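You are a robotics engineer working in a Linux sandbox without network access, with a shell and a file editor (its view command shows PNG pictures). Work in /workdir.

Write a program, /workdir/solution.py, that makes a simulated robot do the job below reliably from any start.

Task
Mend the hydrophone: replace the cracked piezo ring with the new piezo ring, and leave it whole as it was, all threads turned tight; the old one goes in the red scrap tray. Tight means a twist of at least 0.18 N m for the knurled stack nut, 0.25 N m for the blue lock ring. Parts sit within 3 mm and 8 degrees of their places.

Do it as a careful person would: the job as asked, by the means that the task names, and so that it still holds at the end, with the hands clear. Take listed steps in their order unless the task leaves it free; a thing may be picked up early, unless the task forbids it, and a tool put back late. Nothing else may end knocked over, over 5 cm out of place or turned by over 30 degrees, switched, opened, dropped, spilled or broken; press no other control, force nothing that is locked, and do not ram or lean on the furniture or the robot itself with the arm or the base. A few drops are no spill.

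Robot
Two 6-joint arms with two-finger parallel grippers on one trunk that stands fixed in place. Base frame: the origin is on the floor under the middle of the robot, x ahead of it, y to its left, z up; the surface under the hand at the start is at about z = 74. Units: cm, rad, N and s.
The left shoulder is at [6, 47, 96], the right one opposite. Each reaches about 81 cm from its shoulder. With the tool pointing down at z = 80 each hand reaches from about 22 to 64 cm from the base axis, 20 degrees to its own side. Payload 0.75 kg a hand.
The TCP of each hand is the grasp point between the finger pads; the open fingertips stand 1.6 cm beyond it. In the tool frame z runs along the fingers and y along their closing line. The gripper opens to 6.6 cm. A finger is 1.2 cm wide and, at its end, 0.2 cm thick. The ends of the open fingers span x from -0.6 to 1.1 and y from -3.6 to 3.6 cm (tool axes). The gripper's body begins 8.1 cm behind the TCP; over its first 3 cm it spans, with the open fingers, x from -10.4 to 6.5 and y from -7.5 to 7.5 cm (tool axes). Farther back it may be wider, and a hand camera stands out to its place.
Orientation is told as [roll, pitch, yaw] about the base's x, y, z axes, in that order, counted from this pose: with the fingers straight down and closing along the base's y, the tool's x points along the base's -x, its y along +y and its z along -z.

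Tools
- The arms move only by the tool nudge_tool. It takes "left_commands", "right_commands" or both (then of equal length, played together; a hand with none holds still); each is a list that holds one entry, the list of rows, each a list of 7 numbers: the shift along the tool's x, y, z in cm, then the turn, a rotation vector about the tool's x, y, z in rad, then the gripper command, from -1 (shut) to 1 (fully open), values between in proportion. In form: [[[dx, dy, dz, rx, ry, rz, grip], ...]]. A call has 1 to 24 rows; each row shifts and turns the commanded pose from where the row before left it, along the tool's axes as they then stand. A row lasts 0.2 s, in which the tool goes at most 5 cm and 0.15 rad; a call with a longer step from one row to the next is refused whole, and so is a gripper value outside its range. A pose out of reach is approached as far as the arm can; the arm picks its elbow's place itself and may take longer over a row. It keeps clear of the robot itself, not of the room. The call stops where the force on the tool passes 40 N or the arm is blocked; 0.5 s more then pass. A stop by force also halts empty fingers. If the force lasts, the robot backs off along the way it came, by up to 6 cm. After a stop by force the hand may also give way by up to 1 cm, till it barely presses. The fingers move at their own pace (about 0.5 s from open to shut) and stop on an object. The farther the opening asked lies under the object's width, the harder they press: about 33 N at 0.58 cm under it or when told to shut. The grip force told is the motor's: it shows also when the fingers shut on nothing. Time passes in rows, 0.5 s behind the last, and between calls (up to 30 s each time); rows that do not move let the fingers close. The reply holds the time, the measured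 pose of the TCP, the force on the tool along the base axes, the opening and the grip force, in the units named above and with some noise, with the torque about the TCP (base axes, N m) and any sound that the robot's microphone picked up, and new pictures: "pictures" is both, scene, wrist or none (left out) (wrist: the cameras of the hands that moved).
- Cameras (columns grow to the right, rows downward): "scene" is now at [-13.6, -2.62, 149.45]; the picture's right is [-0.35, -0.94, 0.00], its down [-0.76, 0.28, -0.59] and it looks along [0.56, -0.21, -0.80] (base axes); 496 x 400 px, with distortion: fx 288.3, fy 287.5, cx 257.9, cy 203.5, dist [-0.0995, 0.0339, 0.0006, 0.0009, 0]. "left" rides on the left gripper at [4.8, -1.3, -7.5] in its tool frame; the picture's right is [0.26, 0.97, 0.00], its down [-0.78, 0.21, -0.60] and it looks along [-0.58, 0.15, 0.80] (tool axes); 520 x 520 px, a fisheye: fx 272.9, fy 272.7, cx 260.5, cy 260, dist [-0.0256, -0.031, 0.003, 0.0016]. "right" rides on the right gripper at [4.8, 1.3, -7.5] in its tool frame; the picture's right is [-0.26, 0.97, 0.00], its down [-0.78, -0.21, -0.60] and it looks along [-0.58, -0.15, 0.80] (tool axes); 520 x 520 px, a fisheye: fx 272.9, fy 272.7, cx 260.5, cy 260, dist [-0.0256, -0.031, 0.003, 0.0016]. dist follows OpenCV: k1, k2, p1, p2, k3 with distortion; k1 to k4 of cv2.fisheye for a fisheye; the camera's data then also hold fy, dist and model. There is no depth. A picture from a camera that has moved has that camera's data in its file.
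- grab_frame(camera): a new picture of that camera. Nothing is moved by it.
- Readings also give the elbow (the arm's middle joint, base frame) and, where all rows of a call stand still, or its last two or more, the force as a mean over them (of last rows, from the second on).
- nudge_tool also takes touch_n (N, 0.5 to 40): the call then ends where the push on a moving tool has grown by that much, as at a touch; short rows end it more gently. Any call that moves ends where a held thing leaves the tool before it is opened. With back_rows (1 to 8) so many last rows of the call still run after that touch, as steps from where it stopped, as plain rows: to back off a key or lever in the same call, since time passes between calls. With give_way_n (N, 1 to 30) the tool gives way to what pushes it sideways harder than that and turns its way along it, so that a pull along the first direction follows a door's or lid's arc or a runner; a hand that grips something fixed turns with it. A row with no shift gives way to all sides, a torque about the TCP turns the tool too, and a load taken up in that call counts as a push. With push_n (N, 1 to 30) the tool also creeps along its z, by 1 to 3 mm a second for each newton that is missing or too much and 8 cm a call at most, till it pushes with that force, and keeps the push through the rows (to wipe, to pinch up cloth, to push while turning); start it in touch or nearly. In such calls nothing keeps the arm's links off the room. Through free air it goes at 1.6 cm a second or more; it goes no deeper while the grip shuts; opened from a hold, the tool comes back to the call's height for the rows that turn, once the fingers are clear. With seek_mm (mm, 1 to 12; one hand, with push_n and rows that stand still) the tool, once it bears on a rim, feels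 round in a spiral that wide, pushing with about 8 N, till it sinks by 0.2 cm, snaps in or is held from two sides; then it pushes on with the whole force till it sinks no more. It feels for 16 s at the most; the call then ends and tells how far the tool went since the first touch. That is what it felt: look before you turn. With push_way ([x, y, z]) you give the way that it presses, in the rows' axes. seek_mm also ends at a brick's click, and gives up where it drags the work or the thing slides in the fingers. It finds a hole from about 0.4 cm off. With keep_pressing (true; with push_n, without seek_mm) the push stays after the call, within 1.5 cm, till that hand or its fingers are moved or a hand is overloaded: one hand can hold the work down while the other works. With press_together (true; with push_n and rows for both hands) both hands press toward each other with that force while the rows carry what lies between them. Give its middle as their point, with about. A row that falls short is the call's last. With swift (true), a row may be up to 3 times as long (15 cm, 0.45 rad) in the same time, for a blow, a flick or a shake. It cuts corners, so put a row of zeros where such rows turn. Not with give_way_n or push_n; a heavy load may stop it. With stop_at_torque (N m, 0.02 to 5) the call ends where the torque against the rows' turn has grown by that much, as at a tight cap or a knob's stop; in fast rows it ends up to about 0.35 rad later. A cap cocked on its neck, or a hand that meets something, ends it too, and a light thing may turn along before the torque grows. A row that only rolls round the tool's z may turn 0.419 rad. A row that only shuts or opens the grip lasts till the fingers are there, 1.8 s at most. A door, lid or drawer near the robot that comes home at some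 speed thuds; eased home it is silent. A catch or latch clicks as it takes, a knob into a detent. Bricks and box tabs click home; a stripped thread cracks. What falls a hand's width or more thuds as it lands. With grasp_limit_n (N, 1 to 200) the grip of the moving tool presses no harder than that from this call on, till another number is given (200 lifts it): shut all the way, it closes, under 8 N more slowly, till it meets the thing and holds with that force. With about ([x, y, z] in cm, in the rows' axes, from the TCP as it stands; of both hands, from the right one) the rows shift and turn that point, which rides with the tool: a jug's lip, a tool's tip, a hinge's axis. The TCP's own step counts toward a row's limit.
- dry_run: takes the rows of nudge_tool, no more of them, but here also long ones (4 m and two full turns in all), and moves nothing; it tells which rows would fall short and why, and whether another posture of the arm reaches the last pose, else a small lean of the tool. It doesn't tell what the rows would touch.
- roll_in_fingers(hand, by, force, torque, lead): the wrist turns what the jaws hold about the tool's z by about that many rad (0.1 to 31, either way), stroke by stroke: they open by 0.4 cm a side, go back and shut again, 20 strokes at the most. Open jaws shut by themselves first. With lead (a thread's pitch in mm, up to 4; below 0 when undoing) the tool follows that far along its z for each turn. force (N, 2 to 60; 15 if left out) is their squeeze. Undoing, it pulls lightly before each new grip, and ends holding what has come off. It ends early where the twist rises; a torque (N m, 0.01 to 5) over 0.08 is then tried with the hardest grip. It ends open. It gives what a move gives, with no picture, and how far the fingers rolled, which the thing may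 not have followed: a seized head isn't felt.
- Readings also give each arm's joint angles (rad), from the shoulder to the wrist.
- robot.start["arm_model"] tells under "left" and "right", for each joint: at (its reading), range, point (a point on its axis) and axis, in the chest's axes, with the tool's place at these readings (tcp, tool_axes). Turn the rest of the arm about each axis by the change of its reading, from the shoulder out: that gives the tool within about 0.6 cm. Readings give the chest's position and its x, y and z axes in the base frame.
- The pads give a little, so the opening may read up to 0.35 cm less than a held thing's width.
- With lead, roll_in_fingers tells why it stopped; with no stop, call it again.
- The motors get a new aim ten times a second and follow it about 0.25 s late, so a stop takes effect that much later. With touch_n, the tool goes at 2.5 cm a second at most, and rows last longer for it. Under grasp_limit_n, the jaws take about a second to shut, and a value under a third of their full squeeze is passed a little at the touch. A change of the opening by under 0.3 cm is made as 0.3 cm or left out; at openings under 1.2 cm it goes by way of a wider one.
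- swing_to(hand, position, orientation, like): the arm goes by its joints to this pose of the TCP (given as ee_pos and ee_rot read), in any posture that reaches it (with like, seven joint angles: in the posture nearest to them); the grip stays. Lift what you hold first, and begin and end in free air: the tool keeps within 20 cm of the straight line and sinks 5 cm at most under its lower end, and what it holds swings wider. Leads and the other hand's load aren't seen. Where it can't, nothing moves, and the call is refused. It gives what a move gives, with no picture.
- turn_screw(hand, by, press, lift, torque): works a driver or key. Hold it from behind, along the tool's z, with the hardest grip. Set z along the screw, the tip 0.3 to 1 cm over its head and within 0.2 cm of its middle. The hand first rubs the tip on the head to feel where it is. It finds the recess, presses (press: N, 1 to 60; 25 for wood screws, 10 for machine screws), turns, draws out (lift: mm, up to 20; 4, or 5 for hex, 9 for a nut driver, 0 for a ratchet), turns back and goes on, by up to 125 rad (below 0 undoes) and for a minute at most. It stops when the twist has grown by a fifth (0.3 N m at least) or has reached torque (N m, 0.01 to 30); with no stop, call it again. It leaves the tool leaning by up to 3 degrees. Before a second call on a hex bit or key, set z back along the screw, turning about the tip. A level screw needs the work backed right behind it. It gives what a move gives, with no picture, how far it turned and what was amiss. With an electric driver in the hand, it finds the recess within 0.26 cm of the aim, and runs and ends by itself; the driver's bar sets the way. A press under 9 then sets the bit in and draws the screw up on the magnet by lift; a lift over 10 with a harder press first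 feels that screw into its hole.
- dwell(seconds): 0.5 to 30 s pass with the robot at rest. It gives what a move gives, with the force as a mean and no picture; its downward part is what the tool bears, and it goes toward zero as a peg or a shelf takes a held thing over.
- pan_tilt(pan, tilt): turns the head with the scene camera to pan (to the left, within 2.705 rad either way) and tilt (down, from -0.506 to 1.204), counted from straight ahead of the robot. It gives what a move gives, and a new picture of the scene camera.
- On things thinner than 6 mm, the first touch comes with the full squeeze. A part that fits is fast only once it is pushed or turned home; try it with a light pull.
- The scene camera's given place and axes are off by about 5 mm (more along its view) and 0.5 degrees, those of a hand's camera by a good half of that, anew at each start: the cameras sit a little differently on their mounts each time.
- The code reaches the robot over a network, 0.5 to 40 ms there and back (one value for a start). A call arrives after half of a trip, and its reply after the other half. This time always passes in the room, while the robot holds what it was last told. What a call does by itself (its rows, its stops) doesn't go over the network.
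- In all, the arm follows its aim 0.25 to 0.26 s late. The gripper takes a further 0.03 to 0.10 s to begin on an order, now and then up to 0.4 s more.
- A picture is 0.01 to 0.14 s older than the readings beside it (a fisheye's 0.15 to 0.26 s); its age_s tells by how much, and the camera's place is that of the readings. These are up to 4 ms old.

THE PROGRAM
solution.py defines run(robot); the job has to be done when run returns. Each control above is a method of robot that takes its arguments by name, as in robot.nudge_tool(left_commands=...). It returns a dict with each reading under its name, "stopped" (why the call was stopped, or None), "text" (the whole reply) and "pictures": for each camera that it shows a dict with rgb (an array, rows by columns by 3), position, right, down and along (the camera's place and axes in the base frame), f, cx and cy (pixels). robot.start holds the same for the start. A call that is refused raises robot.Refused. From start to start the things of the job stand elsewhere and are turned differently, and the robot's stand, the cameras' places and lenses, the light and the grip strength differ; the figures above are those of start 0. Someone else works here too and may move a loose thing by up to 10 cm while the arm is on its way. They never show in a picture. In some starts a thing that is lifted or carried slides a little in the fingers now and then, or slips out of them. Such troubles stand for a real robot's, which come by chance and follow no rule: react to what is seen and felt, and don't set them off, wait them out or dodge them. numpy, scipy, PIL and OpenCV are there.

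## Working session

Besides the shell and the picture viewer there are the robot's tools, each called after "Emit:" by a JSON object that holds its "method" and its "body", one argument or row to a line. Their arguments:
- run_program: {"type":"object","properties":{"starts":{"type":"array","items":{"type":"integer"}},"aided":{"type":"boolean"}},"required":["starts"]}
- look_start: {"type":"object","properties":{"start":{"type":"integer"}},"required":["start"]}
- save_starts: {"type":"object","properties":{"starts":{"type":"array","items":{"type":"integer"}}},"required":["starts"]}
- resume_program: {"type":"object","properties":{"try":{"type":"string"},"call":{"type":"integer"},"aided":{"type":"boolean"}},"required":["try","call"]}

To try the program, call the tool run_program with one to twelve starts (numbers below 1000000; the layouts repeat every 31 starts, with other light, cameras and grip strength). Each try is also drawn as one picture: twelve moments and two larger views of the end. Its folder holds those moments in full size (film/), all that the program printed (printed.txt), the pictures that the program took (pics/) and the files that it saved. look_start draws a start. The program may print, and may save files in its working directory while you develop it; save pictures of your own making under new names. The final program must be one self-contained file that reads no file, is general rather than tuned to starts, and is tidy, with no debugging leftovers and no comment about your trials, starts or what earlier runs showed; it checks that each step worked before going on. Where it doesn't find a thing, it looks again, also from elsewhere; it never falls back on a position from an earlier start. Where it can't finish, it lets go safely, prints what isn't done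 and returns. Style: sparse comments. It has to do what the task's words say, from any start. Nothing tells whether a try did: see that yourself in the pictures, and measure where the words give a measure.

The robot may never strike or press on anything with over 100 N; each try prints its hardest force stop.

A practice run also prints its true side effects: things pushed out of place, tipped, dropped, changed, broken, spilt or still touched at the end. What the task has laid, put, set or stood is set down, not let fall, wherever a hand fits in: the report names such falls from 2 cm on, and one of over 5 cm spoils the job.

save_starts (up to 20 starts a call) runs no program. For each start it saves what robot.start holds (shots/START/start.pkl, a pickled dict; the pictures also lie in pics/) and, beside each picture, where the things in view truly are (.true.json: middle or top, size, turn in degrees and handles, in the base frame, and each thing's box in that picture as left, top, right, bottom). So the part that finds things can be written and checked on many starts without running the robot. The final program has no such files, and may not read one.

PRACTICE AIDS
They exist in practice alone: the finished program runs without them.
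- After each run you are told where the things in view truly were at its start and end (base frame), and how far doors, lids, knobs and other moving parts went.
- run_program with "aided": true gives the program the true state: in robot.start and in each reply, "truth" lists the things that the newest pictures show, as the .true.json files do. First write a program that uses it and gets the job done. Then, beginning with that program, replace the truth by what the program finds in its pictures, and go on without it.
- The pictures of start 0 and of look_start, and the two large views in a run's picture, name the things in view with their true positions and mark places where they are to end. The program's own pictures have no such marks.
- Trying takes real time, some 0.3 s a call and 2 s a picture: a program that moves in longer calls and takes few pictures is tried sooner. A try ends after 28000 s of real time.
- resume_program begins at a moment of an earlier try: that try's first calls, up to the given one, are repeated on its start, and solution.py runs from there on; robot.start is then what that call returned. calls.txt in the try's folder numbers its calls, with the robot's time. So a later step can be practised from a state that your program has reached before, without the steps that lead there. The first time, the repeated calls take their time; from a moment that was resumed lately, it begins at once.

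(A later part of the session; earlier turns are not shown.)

Emit:
{"method": "run_program", "body": {
  "starts": [1,5,8,14,16,18,19,42,48,33,40,44],
  "aided": true
}}

```text
start 1: the program ran to its end; ended at 1015 s after 519 calls; force stops 0; side effects: none; picture: runs/040_start1/film.png
truly, at the start (base frame, cm): hydrophone body middle [45.4, -7.0, 79.5], turned -87.0 degrees; piezo ring middle [50.5, 6.1, 74.7], turned 87.0 degrees; yellow guard cage middle [44.7, -7.0, 82.7], turned -87.0 degrees; black hydrophone cap middle [44.7, -7.0, 82.3], turned -87.0 degrees; blue lock ring middle [44.7, -7.0, 78.9], turned -87.0 degrees; red scrap tray top [39.5, 2.8, 74.4], turned -177.0 degrees; red scrap tray middle [39.5, 2.8, 75.2], turned -177.0 degrees; yellow jack plug middle [33.1, 26.9, 74.7], turned 177.0 degrees; red jack plug middle [36.8, 26.9, 74.7], turned 177.0 degrees; white jack plug middle [29.4, 26.9, 74.7], turned 177.0 degrees; blue jack plug middle [40.5, 26.9, 74.7], turned 177.0 degrees; green jack plug middle [44.2, 26.9, 74.7], turned 177.0 degrees; microphone foot middle [38.1, -42.9, 76.4], turned -105.0 degrees; microphone foot middle [31.1, -42.9, 76.4], turned -80.0 degrees; microphone foot middle [45.1, -42.9, 76.4], turned -65.0 degrees; hydrophone leaflet middle [71.8, -10.1, 87.3], turned -97.0 degrees
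truly, at the end (base frame, cm): hydrophone body middle [44.0, -8.6, 79.5], turned 68.0 degrees; piezo ring middle [44.7, -8.8, 80.2], turned -126.0 degrees; brass electrode middle [44.7, -8.8, 81.3], turned -57.0 degrees; piezo ring middle [44.7, -8.9, 82.4], turned 89.0 degrees; green insulator middle [44.7, -8.9, 83.6], turned 95.0 degrees; yellow guard cage middle [47.8, -20.4, 77.9], turned -57.0 degrees; knurled stack nut middle [33.5, -5.7, 75.2], turned 168.0 degrees; black hydrophone cap middle [49.6, -29.5, 77.5], turned -53.0 degrees; blue lock ring middle [47.8, -20.5, 74.7], turned 55.0 degrees; cracked piezo ring middle [38.4, -30.7, 74.7], turned -64.0 degrees; red scrap tray top [39.5, 2.8, 74.4], turned -177.0 degrees; hydrophone leaflet middle [71.8, -10.1, 87.3], turned -97.0 degrees; microphone foot middle [45.1, -42.9, 76.4], turned -65.0 degrees; red scrap tray middle [39.5, 2.8, 75.2], turned -177.0 degrees; microphone foot middle [38.1, -42.9, 76.4], turned -105.0 degrees; white jack plug middle [29.4, 26.9, 74.7], turned 177.0 degrees
Trying again: the right hand lost its load at [ 44.6 -12.7  89.1].
Trying again: the green insulator does not go on.
Trying again: the green insulator does not go on.
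Trying again: the stack nut is out of reach.
Trying again: the stack nut is out of reach.
Trying again: the stack nut is out of reach.
Trying again: the stack nut is out of reach.
Trying again: the stack nut is out of reach.
    self.make_room(part)
    ~~~~~~~~~~~~~~^^^^^^
  File "solution.py", line 1468, in make_room
    raise Trouble(f'the {part.name} is out of reach')
<run_path>.Trouble: the stack nut is out of reach

start 5: the program ran to its end; ended at 1156 s after 584 calls; force stops 0; side effects: none; picture: runs/040_start5/film.png
truly, at the start (base frame, cm): hydrophone body middle [45.3, -1.6, 79.5], turned -32.0 degrees; piezo ring middle [45.9, 21.1, 74.7], turned -37.0 degrees; yellow guard cage middle [44.9, -2.3, 82.7], turned -32.0 degrees; black hydrophone cap middle [44.9, -2.3, 82.3], turned -32.0 degrees; blue lock ring middle [44.9, -2.3, 78.9], turned -32.0 degrees; red scrap tray top [52.4, 9.2, 74.4], turned 6.0 degrees; microphone foot middle [36.1, -37.8, 76.4], turned -80.0 degrees; microphone foot middle [43.1, -37.8, 76.4], turned -105.0 degrees; microphone foot middle [50.1, -37.8, 76.4], turned -65.0 degrees; pink piezo washer middle [36.1, -46.0, 74.4], turned -90.0 degrees; pink piezo washer middle [43.1, -46.0, 74.4], turned -90.0 degrees; pink piezo washer middle [50.1, -46.0, 74.4], turned -90.0 degrees; red scrap tray middle [52.4, 9.2, 75.2], turned 6.0 degrees; white jack plug middle [34.4, 31.9, 74.7], turned 177.0 degrees; yellow jack plug middle [38.1, 31.9, 74.7], turned 177.0 degrees; red jack plug middle [41.8, 31.9, 74.7], turned 177.0 degrees
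truly, at the end (base frame, cm): hydrophone body middle [44.8, -1.2, 79.5], turned -27.0 degrees; yellow guard cage middle [44.5, -1.9, 82.7], turned 2.0 degrees; black hydrophone cap middle [44.5, -1.9, 82.3], turned 11.0 degrees; blue lock ring middle [44.5, -1.9, 78.9], turned 100.0 degrees; cracked piezo ring middle [53.1, 8.9, 75.1], turned -19.0 degrees; red scrap tray top [52.5, 9.2, 74.4], turned 6.0 degrees; microphone foot middle [36.1, -37.8, 76.4], turned -80.0 degrees; pink piezo washer middle [36.1, -46.0, 74.4], turned -90.0 degrees; white jack plug middle [34.4, 31.9, 74.7], turned 177.0 degrees; yellow jack plug middle [38.1, 31.9, 74.7], turned 177.0 degrees; microphone foot middle [43.1, -37.8, 76.4], turned -105.0 degrees; red jack plug middle [41.8, 31.9, 74.7], turned 177.0 degrees; pink piezo washer middle [43.1, -46.0, 74.4], turned -90.0 degrees; black weight middle [36.1, -54.2, 74.5], turned -90.0 degrees; blue jack plug middle [45.5, 31.9, 74.7], turned 177.0 degrees; microphone foot middle [50.1, -37.8, 76.4], turned -65.0 degrees
Trying again: the right hand lost its load at [ 34.6 -27.3  89.3].

start 8: the program did not end by itself; ended at 614 s after 313 calls; force stops 0; side effects: hy body is still touched; hy cracked is still touched; picture: runs/040_start8/film.png
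truly, at the start (base frame, cm): hydrophone body middle [49.8, -16.1, 79.5], turned -156.0 degrees; piezo ring middle [50.3, 0.0, 74.7], turned -105.0 degrees; yellow guard cage middle [49.5, -15.5, 82.7], turned -156.0 degrees; black hydrophone cap middle [49.5, -15.5, 82.3], turned -156.0 degrees; blue lock ring middle [49.5, -15.5, 78.9], turned -156.0 degrees; red scrap tray top [39.3, 7.4, 74.4], turned -57.0 degrees; red scrap tray middle [39.3, 7.4, 75.2], turned -57.0 degrees; white jack plug middle [29.4, 21.9, 74.7], turned 177.0 degrees; yellow jack plug middle [33.1, 21.9, 74.7], turned 177.0 degrees; microphone foot middle [31.1, -47.8, 76.4], turned -80.0 degrees; red jack plug middle [36.8, 21.9, 74.7], turned 177.0 degrees; microphone foot middle [38.1, -47.8, 76.4], turned -105.0 degrees; blue jack plug middle [40.5, 21.9, 74.7], turned 177.0 degrees; microphone foot middle [45.1, -47.8, 76.4], turned -65.0 degrees; green jack plug middle [44.2, 21.9, 74.7], turned 177.0 degrees; pink piezo washer middle [31.1, -56.0, 74.4], turned -90.0 degrees
truly, at the end (base frame, cm): hydrophone body middle [44.3, -9.1, 79.5], turned 65.0 degrees; piezo ring middle [32.6, -19.5, 74.7], turned -154.0 degrees; brass electrode middle [39.7, -31.6, 74.4], turned -83.0 degrees; piezo ring middle [42.1, -27.0, 74.7], turned -84.0 degrees; green insulator middle [40.7, -19.5, 74.5], turned -82.0 degrees; yellow guard cage middle [48.0, -18.5, 77.9], turned -34.0 degrees; knurled stack nut middle [47.2, -34.0, 74.4], turned 60.0 degrees; black hydrophone cap middle [48.2, -28.1, 77.5], turned -52.0 degrees; blue lock ring middle [47.9, -18.5, 74.7], turned 68.0 degrees; cracked piezo ring middle [37.2, -25.0, 89.3], turned -83.0 degrees; red scrap tray top [39.3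, 7.4, 74.4], turned -57.0 degrees; red scrap tray middle [39.3, 7.4, 75.2], turned -57.0 degrees; microphone foot middle [38.1, -47.8, 76.4], turned -105.0 degrees; microphone foot middle [31.1, -47.8, 76.4], turned -80.0 degrees; microphone foot middle [45.1, -47.8, 76.4], turned -65.0 degrees; blue jack plug middle [40.5, 21.9, 74.7], turned 177.0 degrees
Trying again: the right hand lost its load at [51.2  0.2 88.6].
Trying again: the lower piezo ring is not in sight.

start 14: the program ran to its end; ended at 1002 s after 492 calls; force stops 0; side effects: none; picture: runs/040_start14/film.png
truly, at the start (base frame, cm): hydrophone body middle [38.3, -3.4, 79.5], turned -64.0 degrees; piezo ring middle [56.4, -12.9, 74.7], turned -4.0 degrees; yellow guard cage middle [37.6, -3.7, 82.7], turned -64.0 degrees; black hydrophone cap middle [37.6, -3.7, 82.3], turned -64.0 degrees; blue lock ring middle [37.6, -3.7, 78.9], turned -64.0 degrees; red scrap tray top [53.7, 2.4, 74.4], turned -41.0 degrees; yellow jack plug middle [33.1, 26.9, 74.7], turned 177.0 degrees; red jack plug middle [36.8, 26.9, 74.7], turned 177.0 degrees; white jack plug middle [29.4, 26.9, 74.7], turned 177.0 degrees; blue jack plug middle [40.5, 26.9, 74.7], turned 177.0 degrees; green jack plug middle [44.2, 26.9, 74.7], turned 177.0 degrees; red scrap tray middle [53.7, 2.4, 75.2], turned -41.0 degrees; microphone foot middle [31.1, -42.9, 76.4], turned -80.0 degrees; microphone foot middle [38.1, -42.9, 76.4], turned -105.0 degrees; microphone foot middle [45.1, -42.9, 76.4], turned -65.0 degrees
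truly, at the end (base frame, cm): hydrophone body middle [38.2, -3.9, 79.5], turned -65.0 degrees; yellow guard cage middle [37.5, -4.2, 82.7], turned -20.0 degrees; black hydrophone cap middle [37.5, -4.2, 82.3], turned -39.0 degrees; blue lock ring middle [37.5, -4.2, 78.9], turned 70.0 degrees; cracked piezo ring middle [53.3, 3.2, 75.1], turned -27.0 degrees; red scrap tray top [53.6, 2.4, 74.4], turned -41.0 degrees; microphone foot middle [31.1, -42.9, 76.4], turned -80.0 degrees; microphone foot middle [38.1, -42.9, 76.4], turned -105.0 degrees; pink piezo washer middle [31.1, -51.1, 74.4], turned -90.0 degrees; white jack plug middle [29.4, 26.9, 74.7], turned 177.0 degrees; yellow jack plug middle [33.1, 26.9, 74.7], turned 177.0 degrees; red jack plug middle [36.8, 26.9, 74.7], turned 177.0 degrees; pink piezo washer middle [38.1, -51.1, 74.4], turned -90.0 degrees; microphone foot middle [45.1, -42.9, 76.4], turned -65.0 degrees; blue jack plug middle [40.5, 26.9, 74.7], turned 177.0 degrees; green jack plug middle [44.2, 26.9, 74.7], turned 177.0 degrees

start 16: the program ran to its end; ended at 1128 s after 563 calls; force stops 0; side effects: none; picture: runs/040_start16/film.png
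truly, at the start (base frame, cm): hydrophone body middle [52.3, -9.5, 79.5], turned -127.0 degrees; piezo ring middle [38.9, 10.3, 74.7], turned 31.0 degrees; yellow guard cage middle [51.7, -9.1, 82.7], turned -127.0 degrees; black hydrophone cap middle [51.7, -9.1, 82.3], turned -127.0 degrees; blue lock ring middle [51.7, -9.1, 78.9], turned -127.0 degrees; red scrap tray top [58.0, 19.6, 74.4], turned -115.0 degrees; white jack plug middle [34.4, 31.9, 74.7], turned 177.0 degrees; yellow jack plug middle [38.1, 31.9, 74.7], turned 177.0 degrees; red jack plug middle [41.8, 31.9, 74.7], turned 177.0 degrees; blue jack plug middle [45.5, 31.9, 74.7], turned 177.0 degrees; red scrap tray middle [58.0, 19.6, 75.2], turned -115.0 degrees; green jack plug middle [49.2, 31.9, 74.7], turned 177.0 degrees; microphone foot middle [36.1, -37.9, 76.4], turned -80.0 degrees; microphone foot middle [43.1, -37.9, 76.4], turned -105.0 degrees; microphone foot middle [50.1, -37.9, 76.4], turned -65.0 degrees; pink piezo washer middle [36.1, -46.1, 74.4], turned -90.0 degrees
truly, at the end (base frame, cm): hydrophone body middle [50.9, -8.3, 79.5], turned -131.0 degrees; yellow guard cage middle [50.3, -7.8, 82.7], turned -88.0 degrees; black hydrophone cap middle [50.3, -7.9, 82.3], turned -102.0 degrees; blue lock ring middle [50.3, -7.9, 78.9], turned 4.0 degrees; cracked piezo ring middle [58.3, 19.4, 75.1], turned -169.0 degrees; red scrap tray top [57.8, 19.7, 74.4], turned -115.0 degrees; microphone foot middle [36.1, -37.9, 76.4], turned -80.0 degrees; pink piezo washer middle [36.1, -46.1, 74.4], turned -90.0 degrees; white jack plug middle [34.4, 31.9, 74.7], turned 177.0 degrees; yellow jack plug middle [38.1, 31.9, 74.7], turned 177.0 degrees; microphone foot middle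 [43.1, -37.9, 76.4], turned -105.0 degrees; red jack plug middle [41.8, 31.9, 74.7], turned 177.0 degrees; pink piezo washer middle [43.1, -46.1, 74.4], turned -90.0 degrees; black weight middle [36.1, -54.3, 74.5], turned -90.0 degrees; blue jack plug middle [45.5, 31.9, 74.7], turned 177.0 degrees; brass weight middle [43.1, -54.3, 74.5], turned -90.0 degrees

start 18: the program ran to its end; ended at 1098 s after 540 calls; force stops 0; side effects: none; picture: runs/040_start18/film.png
truly, at the start (base frame, cm): hydrophone body middle [49.7, -14.6, 79.5], turned -134.0 degrees; piezo ring middle [48.2, -3.0, 74.7], turned 77.0 degrees; yellow guard cage middle [49.2, -14.0, 82.7], turned -134.0 degrees; black hydrophone cap middle [49.2, -14.0, 82.3], turned -134.0 degrees; blue lock ring middle [49.2, -14.0, 78.9], turned -134.0 degrees; red scrap tray top [57.7, 1.0, 74.4], turned -172.0 degrees; white jack plug middle [34.4, 16.9, 74.7], turned 177.0 degrees; yellow jack plug middle [38.1, 16.9, 74.7], turned 177.0 degrees; red jack plug middle [41.8, 16.9, 74.7], turned 177.0 degrees; blue jack plug middle [45.5, 16.9, 74.7], turned 177.0 degrees; green jack plug middle [49.2, 16.9, 74.7], turned 177.0 degrees; microphone foot middle [43.1, -52.9, 76.4], turned -105.0 degrees; microphone foot middle [50.1, -52.9, 76.4], turned -65.0 degrees; red scrap tray middle [57.7, 1.0, 75.2], turned -172.0 degrees; microphone foot middle [36.1, -52.9, 76.4], turned -80.0 degrees; pink piezo washer middle [43.1, -61.1, 74.4], turned -90.0 degrees
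truly, at the end (base frame, cm): hydrophone body middle [48.6, -14.0, 79.5], turned -132.0 degrees; yellow guard cage middle [48.1, -13.5, 82.7], turned -104.0 degrees; black hydrophone cap middle [48.1, -13.5, 82.3], turned -112.0 degrees; blue lock ring middle [48.1, -13.5, 78.9], turned -7.0 degrees; cracked piezo ring middle [57.9, 1.2, 75.1], turned 4.0 degrees; red scrap tray top [57.8, 0.7, 74.4], turned -172.0 degrees; microphone foot middle [36.1, -52.9, 76.4], turned -80.0 degrees; microphone foot middle [43.1, -52.9, 76.4], turned -105.0 degrees; pink piezo washer middle [36.1, -61.1, 74.4], turned -90.0 degrees; white jack plug middle [34.4, 16.9, 74.7], turned 177.0 degrees; microphone foot middle [50.1, -52.9, 76.4], turned -65.0 degrees; yellow jack plug middle [38.1, 16.9, 74.7], turned 177.0 degrees; pink piezo washer middle [43.1, -61.1, 74.4], turned -90.0 degrees; red jack plug middle [41.8, 16.9, 74.7], turned 177.0 degrees; blue jack plug middle [45.5, 16.9, 74.7], turned 177.0 degrees; pink piezo washer middle [50.1, -61.1, 74.4], turned -90.0 degrees
Trying again: the right hand lost its load at [ 37.3 -27.   85.3].

start 19: the program ran to its end; ended at 1040 s after 523 calls; force stops 0; side effects: none; picture: runs/040_start19/film.png
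truly, at the start (base frame, cm): hydrophone body middle [53.3, -13.9, 79.5], turned -129.0 degrees; piezo ring middle [45.1, -14.3, 74.7], turned -9.0 degrees; yellow guard cage middle [52.7, -13.4, 82.7], turned -129.0 degrees; black hydrophone cap middle [52.7, -13.4, 82.3], turned -129.0 degrees; blue lock ring middle [52.7, -13.4, 78.9], turned -129.0 degrees; red scrap tray top [55.6, 3.9, 74.4], turned -77.0 degrees; white jack plug middle [29.4, 16.9, 74.7], turned 177.0 degrees; yellow jack plug middle [33.1, 16.9, 74.7], turned 177.0 degrees; red jack plug middle [36.8, 16.9, 74.7], turned 177.0 degrees; blue jack plug middle [40.5, 16.9, 74.7], turned 177.0 degrees; green jack plug middle [44.2, 16.9, 74.7], turned 177.0 degrees; microphone foot middle [38.1, -52.9, 76.4], turned -105.0 degrees; microphone foot middle [45.1, -52.9, 76.4], turned -65.0 degrees; hydrophone leaflet middle [75.4, -21.6, 87.3], turned -93.0 degrees; microphone foot middle [31.1, -52.9, 76.4], turned -80.0 degrees; red scrap tray middle [55.6, 3.9, 75.2], turned -77.0 degrees
truly, at the end (base frame, cm): hydrophone body middle [52.1, -13.2, 79.5], turned -129.0 degrees; yellow guard cage middle [51.6, -12.7, 82.7], turned -102.0 degrees; black hydrophone cap middle [51.6, -12.7, 82.3], turned 132.0 degrees; blue lock ring middle [51.6, -12.7, 78.9], turned -24.0 degrees; cracked piezo ring middle [55.9, 3.8, 75.1], turned -81.0 degrees; red scrap tray top [55.4, 4.1, 74.4], turned -77.0 degrees; microphone foot middle [31.1, -52.9, 76.4], turned -80.0 degrees; microphone foot middle [38.1, -52.9, 76.4], turned -105.0 degrees; microphone foot middle [45.1, -52.9, 76.4], turned -65.0 degrees; pink piezo washer middle [31.1, -61.1, 74.4], turned -90.0 degrees; pink piezo washer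 middle [38.1, -61.1, 74.4], turned -90.0 degrees; white jack plug middle [29.4, 16.9, 74.7], turned 177.0 degrees; yellow jack plug middle [33.1, 16.9, 74.7], turned 177.0 degrees; red jack plug middle [36.8, 16.9, 74.7], turned 177.0 degrees; blue jack plug middle [40.5, 16.9, 74.7], turned 177.0 degrees; pink piezo washer middle [45.1, -61.1, 74.4], turned -90.0 degrees

start 42: the program ran to its end; ended at 1108 s after 562 calls; force stops 0; side effects: none; picture: runs/040_start42/film.png
truly, at the start (base frame, cm): hydrophone body middle [40.6, 1.1, 79.5], turned -79.0 degrees; piezo ring middle [31.9, 13.9, 74.7], turned -65.0 degrees; yellow guard cage middle [39.9, 1.0, 82.7], turned -79.0 degrees; black hydrophone cap middle [39.9, 1.0, 82.3], turned -79.0 degrees; blue lock ring middle [39.9, 1.0, 78.9], turned -79.0 degrees; red scrap tray top [61.8, 7.5, 74.4], turned -8.0 degrees; microphone foot middle [31.1, -32.8, 76.4], turned -80.0 degrees; microphone foot middle [38.1, -32.8, 76.4], turned -105.0 degrees; microphone foot middle [45.1, -32.8, 76.4], turned -65.0 degrees; pink piezo washer middle [31.1, -41.0, 74.4], turned -90.0 degrees; pink piezo washer middle [38.1, -41.0, 74.4], turned -90.0 degrees; pink piezo washer middle [45.1, -41.0, 74.4], turned -90.0 degrees; white jack plug middle [29.4, 36.9, 74.7], turned 177.0 degrees; red scrap tray middle [61.8, 7.5, 75.2], turned -8.0 degrees; yellow jack plug middle [33.1, 36.9, 74.7], turned 177.0 degrees; red jack plug middle [36.8, 36.9, 74.7], turned 177.0 degrees
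truly, at the end (base frame, cm): hydrophone body middle [39.8, 0.8, 79.5], turned -87.0 degrees; yellow guard cage middle [39.0, 0.7, 82.7], turned -142.0 degrees; black hydrophone cap middle [39.1, 0.8, 82.3], turned -128.0 degrees; blue lock ring middle [39.1, 0.8, 78.9], turned -17.0 degrees; cracked piezo ring middle [62.6, 7.5, 75.1], turned -81.0 degrees; red scrap tray top [61.8, 7.8, 74.4], turned -7.0 degrees; white jack plug middle [29.4, 36.9, 74.7], turned 177.0 degrees; yellow jack plug middle [33.1, 36.9, 74.7], turned 177.0 degrees; pink piezo washer middle [31.1, -41.0, 74.4], turned -90.0 degrees; red jack plug middle [36.8, 36.9, 74.7], turned 177.0 degrees; microphone foot middle [31.1, -32.8, 76.4], turned -80.0 degrees; pink piezo washer middle [38.1, -41.0, 74.4], turned -90.0 degrees; blue jack plug middle [40.5, 36.9, 74.7], turned 177.0 degrees; microphone foot middle [38.1, -32.8, 76.4], turned -105.0 degrees; black weight middle [31.1, -49.2, 74.5], turned -90.0 degrees; brass weight middle [38.1, -49.2, 74.5], turned -90.0 degrees

start 48: the program ran to its end; ended at 1025 s after 527 calls; force stops 0; side effects: none; picture: runs/040_start48/film.png
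truly, at the start (base frame, cm): hydrophone body middle [44.7, -22.2, 79.5], turned -151.0 degrees; piezo ring middle [34.2, 1.5, 74.7], turned 6.0 degrees; yellow guard cage middle [44.3, -21.6, 82.7], turned -151.0 degrees; black hydrophone cap middle [44.3, -21.6, 82.3], turned -151.0 degrees; blue lock ring middle [44.3, -21.6, 78.9], turned -151.0 degrees; red scrap tray top [48.8, -5.8, 74.4], turned 24.0 degrees; red scrap tray middle [48.8, -5.8, 75.2], turned 24.0 degrees; microphone foot middle [38.1, -47.9, 76.4], turned -105.0 degrees; microphone foot middle [31.1, -47.9, 76.4], turned -80.0 degrees; microphone foot middle [45.1, -47.9, 76.4], turned -65.0 degrees; white jack plug middle [29.4, 21.9, 74.7], turned 177.0 degrees; yellow jack plug middle [33.1, 21.9, 74.7], turned 177.0 degrees; red jack plug middle [36.8, 21.9, 74.7], turned 177.0 degrees; blue jack plug middle [40.5, 21.9, 74.7], turned 177.0 degrees; pink piezo washer middle [38.1, -56.1, 74.4], turned -90.0 degrees; green jack plug middle [44.2, 21.9, 74.7], turned 177.0 degrees
truly, at the end (base frame, cm): hydrophone body middle [43.9, -21.3, 79.5], turned -152.0 degrees; piezo ring middle [43.6, -20.7, 80.2], turned -117.0 degrees; brass electrode middle [43.6, -20.7, 81.3], turned -151.0 degrees; piezo ring middle [43.6, -20.7, 82.4], turned -152.0 degrees; green insulator middle [43.6, -20.6, 83.6], turned -146.0 degrees; yellow guard cage middle [43.6, -20.6, 82.7], turned -124.0 degrees; knurled stack nut middle [43.6, -20.6, 84.5], turned -59.0 degrees; black hydrophone cap middle [43.6, -20.6, 82.3], turned -124.0 degrees; blue lock ring middle [43.6, -20.6, 78.9], turned -21.0 degrees; cracked piezo ring middle [48.5, -5.7, 75.1], turned 1.0 degrees; red scrap tray top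 [48.5, -5.9, 74.4], turned 24.0 degrees; microphone foot middle [31.1, -47.9, 76.4], turned -80.0 degrees; microphone foot middle [38.1, -47.9, 76.4], turned -105.0 degrees; microphone foot middle [45.1, -47.9, 76.4], turned -65.0 degrees; pink piezo washer middle [31.1, -56.1, 74.4], turned -90.0 degrees; pink piezo washer middle [38.1, -56.1, 74.4], turned -90.0 degrees

start 33: the program ran to its end; ended at 1104 s after 571 calls; force stops 0; side effects: none; picture: runs/040_start33/film.png
truly, at the start (base frame, cm): hydrophone body middle [46.1, -4.8, 79.5], turned -35.0 degrees; piezo ring middle [49.1, 5.3, 74.7], turned 9.0 degrees; yellow guard cage middle [45.7, -5.4, 82.7], turned -35.0 degrees; black hydrophone cap middle [45.7, -5.4, 82.3], turned -35.0 degrees; blue lock ring middle [45.7, -5.4, 78.9], turned -35.0 degrees; red scrap tray top [35.7, 7.8, 74.4], turned 93.0 degrees; red scrap tray middle [35.7, 7.8, 75.2], turned 93.0 degrees; red jack plug middle [36.8, 36.9, 74.7], turned 177.0 degrees; blue jack plug middle [40.5, 36.9, 74.7], turned 177.0 degrees; yellow jack plug middle [33.1, 36.9, 74.7], turned 177.0 degrees; green jack plug middle [44.2, 36.9, 74.7], turned 177.0 degrees; white jack plug middle [29.4, 36.9, 74.7], turned 177.0 degrees; microphone foot middle [31.1, -32.9, 76.4], turned -80.0 degrees; microphone foot middle [38.1, -32.9, 76.4], turned -105.0 degrees; hydrophone leaflet middle [67.2, -1.4, 87.3], turned -86.0 degrees; microphone foot middle [45.1, -32.9, 76.4], turned -65.0 degrees
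truly, at the end (base frame, cm): hydrophone body middle [46.5, -5.4, 79.5], turned -38.0 degrees; yellow guard cage middle [46.0, -6.1, 82.7], turned -18.0 degrees; black hydrophone cap middle [46.0, -6.0, 82.3], turned -18.0 degrees; blue lock ring middle [46.0, -6.0, 78.9], turned 58.0 degrees; cracked piezo ring middle [36.0, 7.5, 75.1], turned 30.0 degrees; red scrap tray top [35.7, 7.9, 74.4], turned 93.0 degrees; white jack plug middle [29.4, 36.9, 74.7], turned 177.0 degrees; yellow jack plug middle [33.1, 36.9, 74.7], turned 177.0 degrees; pink piezo washer middle [31.1, -41.1, 74.4], turned -90.0 degrees; microphone foot middle [31.1, -32.9, 76.4], turned -80.0 degrees; red jack plug middle [36.8, 36.9, 74.7], turned 177.0 degrees; pink piezo washer middle [38.1, -41.1, 74.4], turned -90.0 degrees; black weight middle [31.1, -49.3, 74.5], turned -90.0 degrees; microphone foot middle [38.1, -32.9, 76.4], turned -105.0 degrees; blue jack plug middle [40.5, 36.9, 74.7], turned 177.0 degrees; brass weight middle [38.1, -49.3, 74.5], turned -90.0 degrees
Trying again: the right hand lost its load at [44.8 -8.6 86.7].
Trying again: the right hand lost its load at [ 29.8 -10.2  88.2].

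start 40: the simulator could not run this start; take another

start 44: the program ran to its end; ended at 947 s after 482 calls; force stops 0; side effects: none; picture: runs/040_start44/film.png
truly, at the start (base frame, cm): hydrophone body middle [45.4, -16.8, 79.5], turned -6.0 degrees; piezo ring middle [40.4, 6.3, 74.7], turned 157.0 degrees; yellow guard cage middle [45.3, -17.5, 82.7], turned -6.0 degrees; black hydrophone cap middle [45.3, -17.5, 82.3], turned -6.0 degrees; blue lock ring middle [45.3, -17.5, 78.9], turned -6.0 degrees; red scrap tray top [55.7, -5.1, 74.4], turned 173.0 degrees; yellow jack plug middle [33.1, 16.9, 74.7], turned 177.0 degrees; red jack plug middle [36.8, 16.9, 74.7], turned 177.0 degrees; white jack plug middle [29.4, 16.9, 74.7], turned 177.0 degrees; blue jack plug middle [40.5, 16.9, 74.7], turned 177.0 degrees; green jack plug middle [44.2, 16.9, 74.7], turned 177.0 degrees; red scrap tray middle [55.7, -5.1, 75.2], turned 173.0 degrees; microphone foot middle [38.1, -52.9, 76.4], turned -105.0 degrees; microphone foot middle [31.1, -52.9, 76.4], turned -80.0 degrees; microphone foot middle [45.1, -52.9, 76.4], turned -65.0 degrees
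truly, at the end (base frame, cm): hydrophone body middle [45.0, -15.6, 79.5], turned -2.0 degrees; piezo ring middle [45.0, -16.3, 80.2], turned -164.0 degrees; brass electrode middle [45.0, -16.3, 81.3], turned 14.0 degrees; piezo ring middle [45.0, -16.3, 82.4], turned -2.0 degrees; green insulator middle [45.0, -16.3, 83.6], turned -3.0 degrees; yellow guard cage middle [44.9, -16.4, 82.7], turned 23.0 degrees; black hydrophone cap middle [44.9, -16.4, 82.3], turned 25.0 degrees; blue lock ring middle [44.9, -16.4, 78.9], turned 122.0 degrees; cracked piezo ring middle [56.0, -4.5, 75.1], turned -23.0 degrees; red scrap tray top [55.5, -5.3, 74.4], turned 173.0 degrees; microphone foot middle [31.1, -52.9, 76.4], turned -80.0 degrees; microphone foot middle [38.1, -52.9, 76.4], turned -105.0 degrees; microphone foot middle [45.1, -52.9, 76.4], turned -65.0 degrees; pink piezo washer middle [31.1, -61.1, 74.4], turned -90.0 degrees; white jack plug middle [29.4, 16.9, 74.7], turned 177.0 degrees; pink piezo washer middle [38.1, -61.1, 74.4], turned -90.0 degrees
```

```bash
cd /workdir; ls runs | grep 040; for s in 1 8; do echo "### $s"; grep -h "^==\|PRINT\|!!\|WIGGLE\|TWIST\|cracked\|plan\|FAILED\|lowered\|Error\|UTC\| 2026$" runs/040_start$s/dbg.txt | grep -v "torque grew\|lined\|laid\|shift" | cut -c1-220; done; ls runs/040_start8 runs/040_start40; tail -5 runs/040_start8/printed.txt; tail -5 runs/040_start8/calls.txt | cut -c1-300
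```

```text
040_start1
040_start14
040_start16
040_start18
040_start19
040_start33
040_start40
040_start42
040_start44
040_start48
040_start5
040_start8
### 1
Mon Dec 28 06:12:07 2026
   plan right [45. -9. 74.] -19 1.5 via [44.84 -8.08 74.  ] spots [ 49.75 -18.5 ] [ 49.75 -29.75] [ 43.5  -22.25] [ 43.5 -28.5] [ 39.75 -18.5 ] [ 38.5  -24.75] [ 38.5 -31. ] [ 34.75 -21.  ]
== setup done #105 t=199 real 352 calls 283 body [44.1, -8.2, 79.5] y68 t0
== off6 done #139 t=298 real 669 calls 600 body [44.2, -8.1, 79.5] y68 t0
   !! #145 None pop
== off5 done #151 t=320 real 725 calls 654 body [44.1, -8.2, 79.5] y68 t0
   cracked lower piezo ring cracked [44.8, -8.5, 80.2] y68 t0
== name done #156 t=327 real 744 calls 673 body [44.1, -8.2, 79.5] y68 t0
   !! #192 stopped in row 5 (right hand): the held thing left the tool None
PRINT Trying again: the right hand lost its load at [ 44.6 -12.7  89.1].
== off4 done #196 t=422 real 1165 calls 1088 body [44.0, -8.4, 79.5] y68 t0
== off3 done #208 t=446 real 1230 calls 1153 body [43.9, -8.4, 79.5] y67 t0
== off2 done #220 t=467 real 1282 calls 1203 body [43.9, -8.4, 79.5] y67 t0
== off1 done #232 t=488 real 1318 calls 1238 body [44.0, -8.3, 79.5] y68 t0
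== off0 done #244 t=511 real 1354 calls 1273 body [44.0, -8.4, 79.5] y68 t0
   lowered new piezo ring to -0.01
== on0 done #263 t=543 real 1416 calls 1332 body [44.0, -8.4, 79.5] y68 t0
     WIGGLE #278 off [-0.21 -0.13 -0.22] F [2.8, 6.1, -3.6] electrode [44.5, -8.8, 82.9] y-58 t1  y67 t0
   lowered brass electrode to 1.56
   lowered brass electrode to 0.20
== on1 done #290 t=592 real 1543 calls 1455 body [43.8, -8.5, 79.5] y67 t0
   lowered upper piezo ring to -0.02
== on2 done #306 t=620 real 1625 calls 1534 body [43.8, -8.5, 79.5] y67 t0
     WIGGLE #319 off [-0.2  -0.22  0.01] F [-2.0, -0.6, -3.0] insulator [44.9, -9.3, 85.5] y84 t0  y67 t0
   lowered green insulator to 2.10
     WIGGLE #328 off [-0.26 -0.34  0.  ] F [-3.0, -2.5, -4.0] insulator [44.8, -9.4, 85.5] y84 t0  y67 t0
   lowered green insulator to 2.09
     WIGGLE #336 off [ 0.02  0.03 -0.  ] F [5.5, 8.2, -0.7] insulator [45.1, -9.0, 85.5] y85 t1  y67 t0
   lowered green insulator to 2.09
     WIGGLE #343 off [ 0.09 -0.13 -0.02] F [4.4, 4.7, -0.3] insulator [45.1, -9.2, 85.4] y85 t1  y67 t0
   lowered green insulator to 2.08
PRINT Trying again: the green insulator does not go on.
     WIGGLE #384 off [-0.16 -0.36  0.04] F [0.2, -0.6, -3.3] insulator [45.0, -9.5, 85.5] y91 t1  y68 t0
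   lowered green insulator to 1.85
     WIGGLE #392 off [-0.12 -0.22  0.07] F [-3.5, -3.3, -2.6] insulator [45.0, -9.4, 85.5] y91 t1  y68 t0
   lowered green insulator to 1.89
     WIGGLE #401 off [-0.1  -0.32  0.05] F [-4.2, -3.1, -2.1] insulator [45.1, -9.4, 85.5] y91 t1  y68 t0
   lowered green insulator to 1.88
     WIGGLE #408 off [ 0.1  -0.18 -0.01] F [3.9, 4.5, -1.4] insulator [45.3, -9.3, 85.4] y91 t1  y67 t0
   lowered green insulator to 1.82
PRINT Trying again: the green insulator does not go on.
     WIGGLE #458 off [ 0.03 -0.48  0.02] F [0.1, 0.8, -2.1] insulator [45.2, -9.7, 85.5] y97 t1  y68 t0
   lowered green insulator to 2.03
     WIGGLE #467 off [ 0.17 -0.34  0.03] F [3.4, 4.4, -2.0] insulator [45.4, -9.6, 85.5] y97 t1  y68 t0
   lowered green insulator to 2.01
     WIGGLE #476 off [ 0.12 -0.1   0.01] F [1.4, 1.9, -0.6] insulator [45.4, -9.4, 85.4] y95 t5  y68 t0
   lowered green insulator to 1.95
   lowered green insulator to 0.26
== on3 done #485 t=973 real 3477 calls 2610 body [44.0, -8.6, 79.5] y68 t0
PRINT Trying again: the stack nut is out of reach.
PRINT Trying again: the stack nut is out of reach.
PRINT Trying again: the stack nut is out of reach.
PRINT Trying again: the stack nut is out of reach.
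PRINT Trying again: the stack nut is out of reach.
    def on(i): return lambda j: i >= j.parts.index(j.cracked) and j.attempt(j.put_on, j.new if j.parts[i] is j.cracked else j.parts[i])
PRINT     self.make_room(part)
== on3 done #519 t=1015 real 3533 calls 2664 body [44.0, -8.6, 79.5] y68 t0
Mon Dec 28 07:11:00 2026
### 8
Mon Dec 28 06:12:06 2026
   plan right [45. -9. 74.] -19 2.0 via [ 47.39 -12.2   74.  ] spots [ 48.5 -18.5] [ 48.5 -28.5] [ 47.25 -34.75] [ 41.   -19.75] [ 42.25 -27.25] [ 39.75 -32.25] [ 37.25 -24.75] [ 32.25 -19.75]
   !! #79 stopped in row 5 (right hand): the held thing left the tool None
PRINT Trying again: the right hand lost its load at [51.2  0.2 88.6].
   plan right [45. -9. 74.] -19 2.0 via [45.1  -9.11 74.  ] spots [ 48.5 -18.5] [ 48.5 -28.5] [ 47.25 -34.75] [ 41.   -19.75] [ 42.25 -27.25] [ 39.75 -32.25] [ 37.25 -24.75] [ 32.25 -19.75]
== setup done #146 t=280 real 448 calls 364 body [44.2, -9.1, 79.5] y67 t0
== off6 done #182 t=365 real 736 calls 651 body [44.3, -9.1, 79.5] y67 t0
   !! #189 None pop
== off5 done #195 t=387 real 796 calls 710 body [44.2, -9.1, 79.5] y67 t0
   cracked lower piezo ring cracked [44.9, -9.4, 80.2] y67 t0
== name done #200 t=394 real 818 calls 732 body [44.2, -9.2, 79.5] y67 t0
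== off4 done #238 t=482 real 1215 calls 1127 body [44.1, -9.2, 79.5] y67 t0
== off3 done #250 t=503 real 1268 calls 1178 body [44.2, -9.2, 79.5] y67 t0
== off2 done #263 t=525 real 1315 calls 1224 body [44.2, -9.2, 79.5] y67 t0
== off1 done #279 t=551 real 1372 calls 1279 body [44.1, -9.2, 79.5] y67 t0
PRINT Trying again: the lower piezo ring is not in sight.
runs/040_start40:
ck_100.pkl
ck_136.pkl
ck_148.pkl
ck_153.pkl
ck_189.pkl
ck_201.pkl
ck_213.pkl
ck_225.pkl
ck_237.pkl
ck_253.pkl
ck_269.pkl
ck_284.pkl
ck_299.pkl
ck_349.pkl
ck_370.pkl
dbg.txt
pics
printed.txt
solution.py

runs/040_start8:
calls.txt
ck_146.pkl
ck_182.pkl
ck_195.pkl
ck_200.pkl
ck_238.pkl
ck_250.pkl
ck_263.pkl
ck_279.pkl
dbg.txt
film
film.png
pics
printed.txt
solution.py
Trying again: the right hand lost its load at [51.2  0.2 88.6].
Trying again: the lower piezo ring is not in sight.
309 605.2 s nudge_tool
310 607.3 s nudge_tool
311 609.1 s nudge_tool
312 611.3 s nudge_tool
313 614.0 s nudge_tool
```

```bash
cd /workdir; free -m; cat /sys/fs/cgroup/memory.max /sys/fs/cgroup/memory.events 2>/dev/null; sed -n '/off1 done/,$p' runs/040_start8/dbg.txt | cut -c1-200 | head -90; tail -5 runs/040_start40/dbg.txt | cut -c1-200; ls -la --time-style=full-iso runs/040_start8/dbg.txt runs/040_start40/dbg.txt runs/040_start8/film.png
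```

```text
               total        used        free      shared  buff/cache   available
Mem:            3984         358        3347          13         509        3626
Swap:              0           0           0
== off1 done #279 t=551 real 1372 calls 1279 body [44.1, -9.2, 79.5] y67 t0
     fit #281 h1.4 [45.11 -9.27 78.98] tilt [-0.4 -0.9] s 0.57
     fit #283 h1.4 [45.64 -9.44 80.14] tilt [-0.1 -0.1] s 0.47
     fit #285 h1.4 [45.48 -9.83 80.58] tilt [-0.1 -1.5] s 0.51
PRINT Trying again: the lower piezo ring is not in sight.
     shift #292 to [38.9  -6.85 78.98] off [-0.04 -0.1  -0.21] F [3.7, -9.4, -5.4] None  y67 t0
     fit #295 h4.8 [45.21 -9.41 73.89] tilt [ 0.2 -0.2] s 0.76
   gland 156 body [44.1, -9.2, 79.5] y67 t0
     settle #301 True [-0.11 -0.09 -0.13] bias [0.62 0.16 0.39]
     settle #303 True [-0.07 -0.13  0.09] bias [0.31 0.16 0.28]
   grip #304 l [42.02 -8.03 75.83] yaw 156 F [-0.3, 2.5, 0.1] T [-0.09, 0.04, -0.15] w 1.14
     fit #307 h1.4 [45.16 -9.4  79.16] tilt [ 0.7 -0.8] s 0.62
     settle #308 True [-0.29 -0.14  0.08] bias [ 0.25 -0.09 -0.09]
     settle #309 True [0.08 0.15 0.13] bias [ 0.23 -0.15 -0.14]
   grip #310 r [45.62 -9.45 80.33] yaw 156 F [-3.3, -2.8, 1.7] T [0.07, 0.03, 0.02] w 2.72
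     shift #311 to [45.62 -9.45 81.63] off [-0.01  0.05 -0.26] F [-0.4, 0.3, -4.2] cracked [45.1, -9.4, 81.3] y67 t0  y65 t0
     comes_up 1.3 True
     shift #312 to [45.54 -9.63 86.72] off [ 0.11 -0.1  -0.1 ] F [0.6, 1.2, -5.1] cracked [45.1, -9.7, 86.5] y68 t0  y65 t0
     settle #389 True [ 0.02 -0.06 -0.12] bias [-0.1 -0.1 -0.1]
   grip #390 r [ 34.09 -15.99  79.1 ] yaw 110 F [0.7, -0.4, 0.1] T [0.08, -0.06, 0.03] w 5.57
     turn #391 u 3.00 yaw 0.82 False [ 34.18 -15.91  78.99] Tz 0.14 Fz 6.4 5.54 ring [34.6, -16.0, 79.5] y55 t0 [34.7, -15.3, 79.5] y-14 t0
     settle #392 True [-0.02 -0.04  0.21] bias [-0.1 -0.1 -0.1]
   grip #393 r [ 34.1  -15.95  79.39] yaw 110 F [4.3, 4.4, -1.2] T [-0.14, 0.01, -0.04] w 5.52
-rw-r--r-- 1 agent agent   33048 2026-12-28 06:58:13.470440109 +0000 runs/040_start40/dbg.txt
-rw-r--r-- 1 agent agent   23184 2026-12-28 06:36:43.234498052 +0000 runs/040_start8/dbg.txt
-rw-r--r-- 1 agent agent 1197873 1970-01-01 00:00:00.000000000 +0000 runs/040_start8/film.png
```

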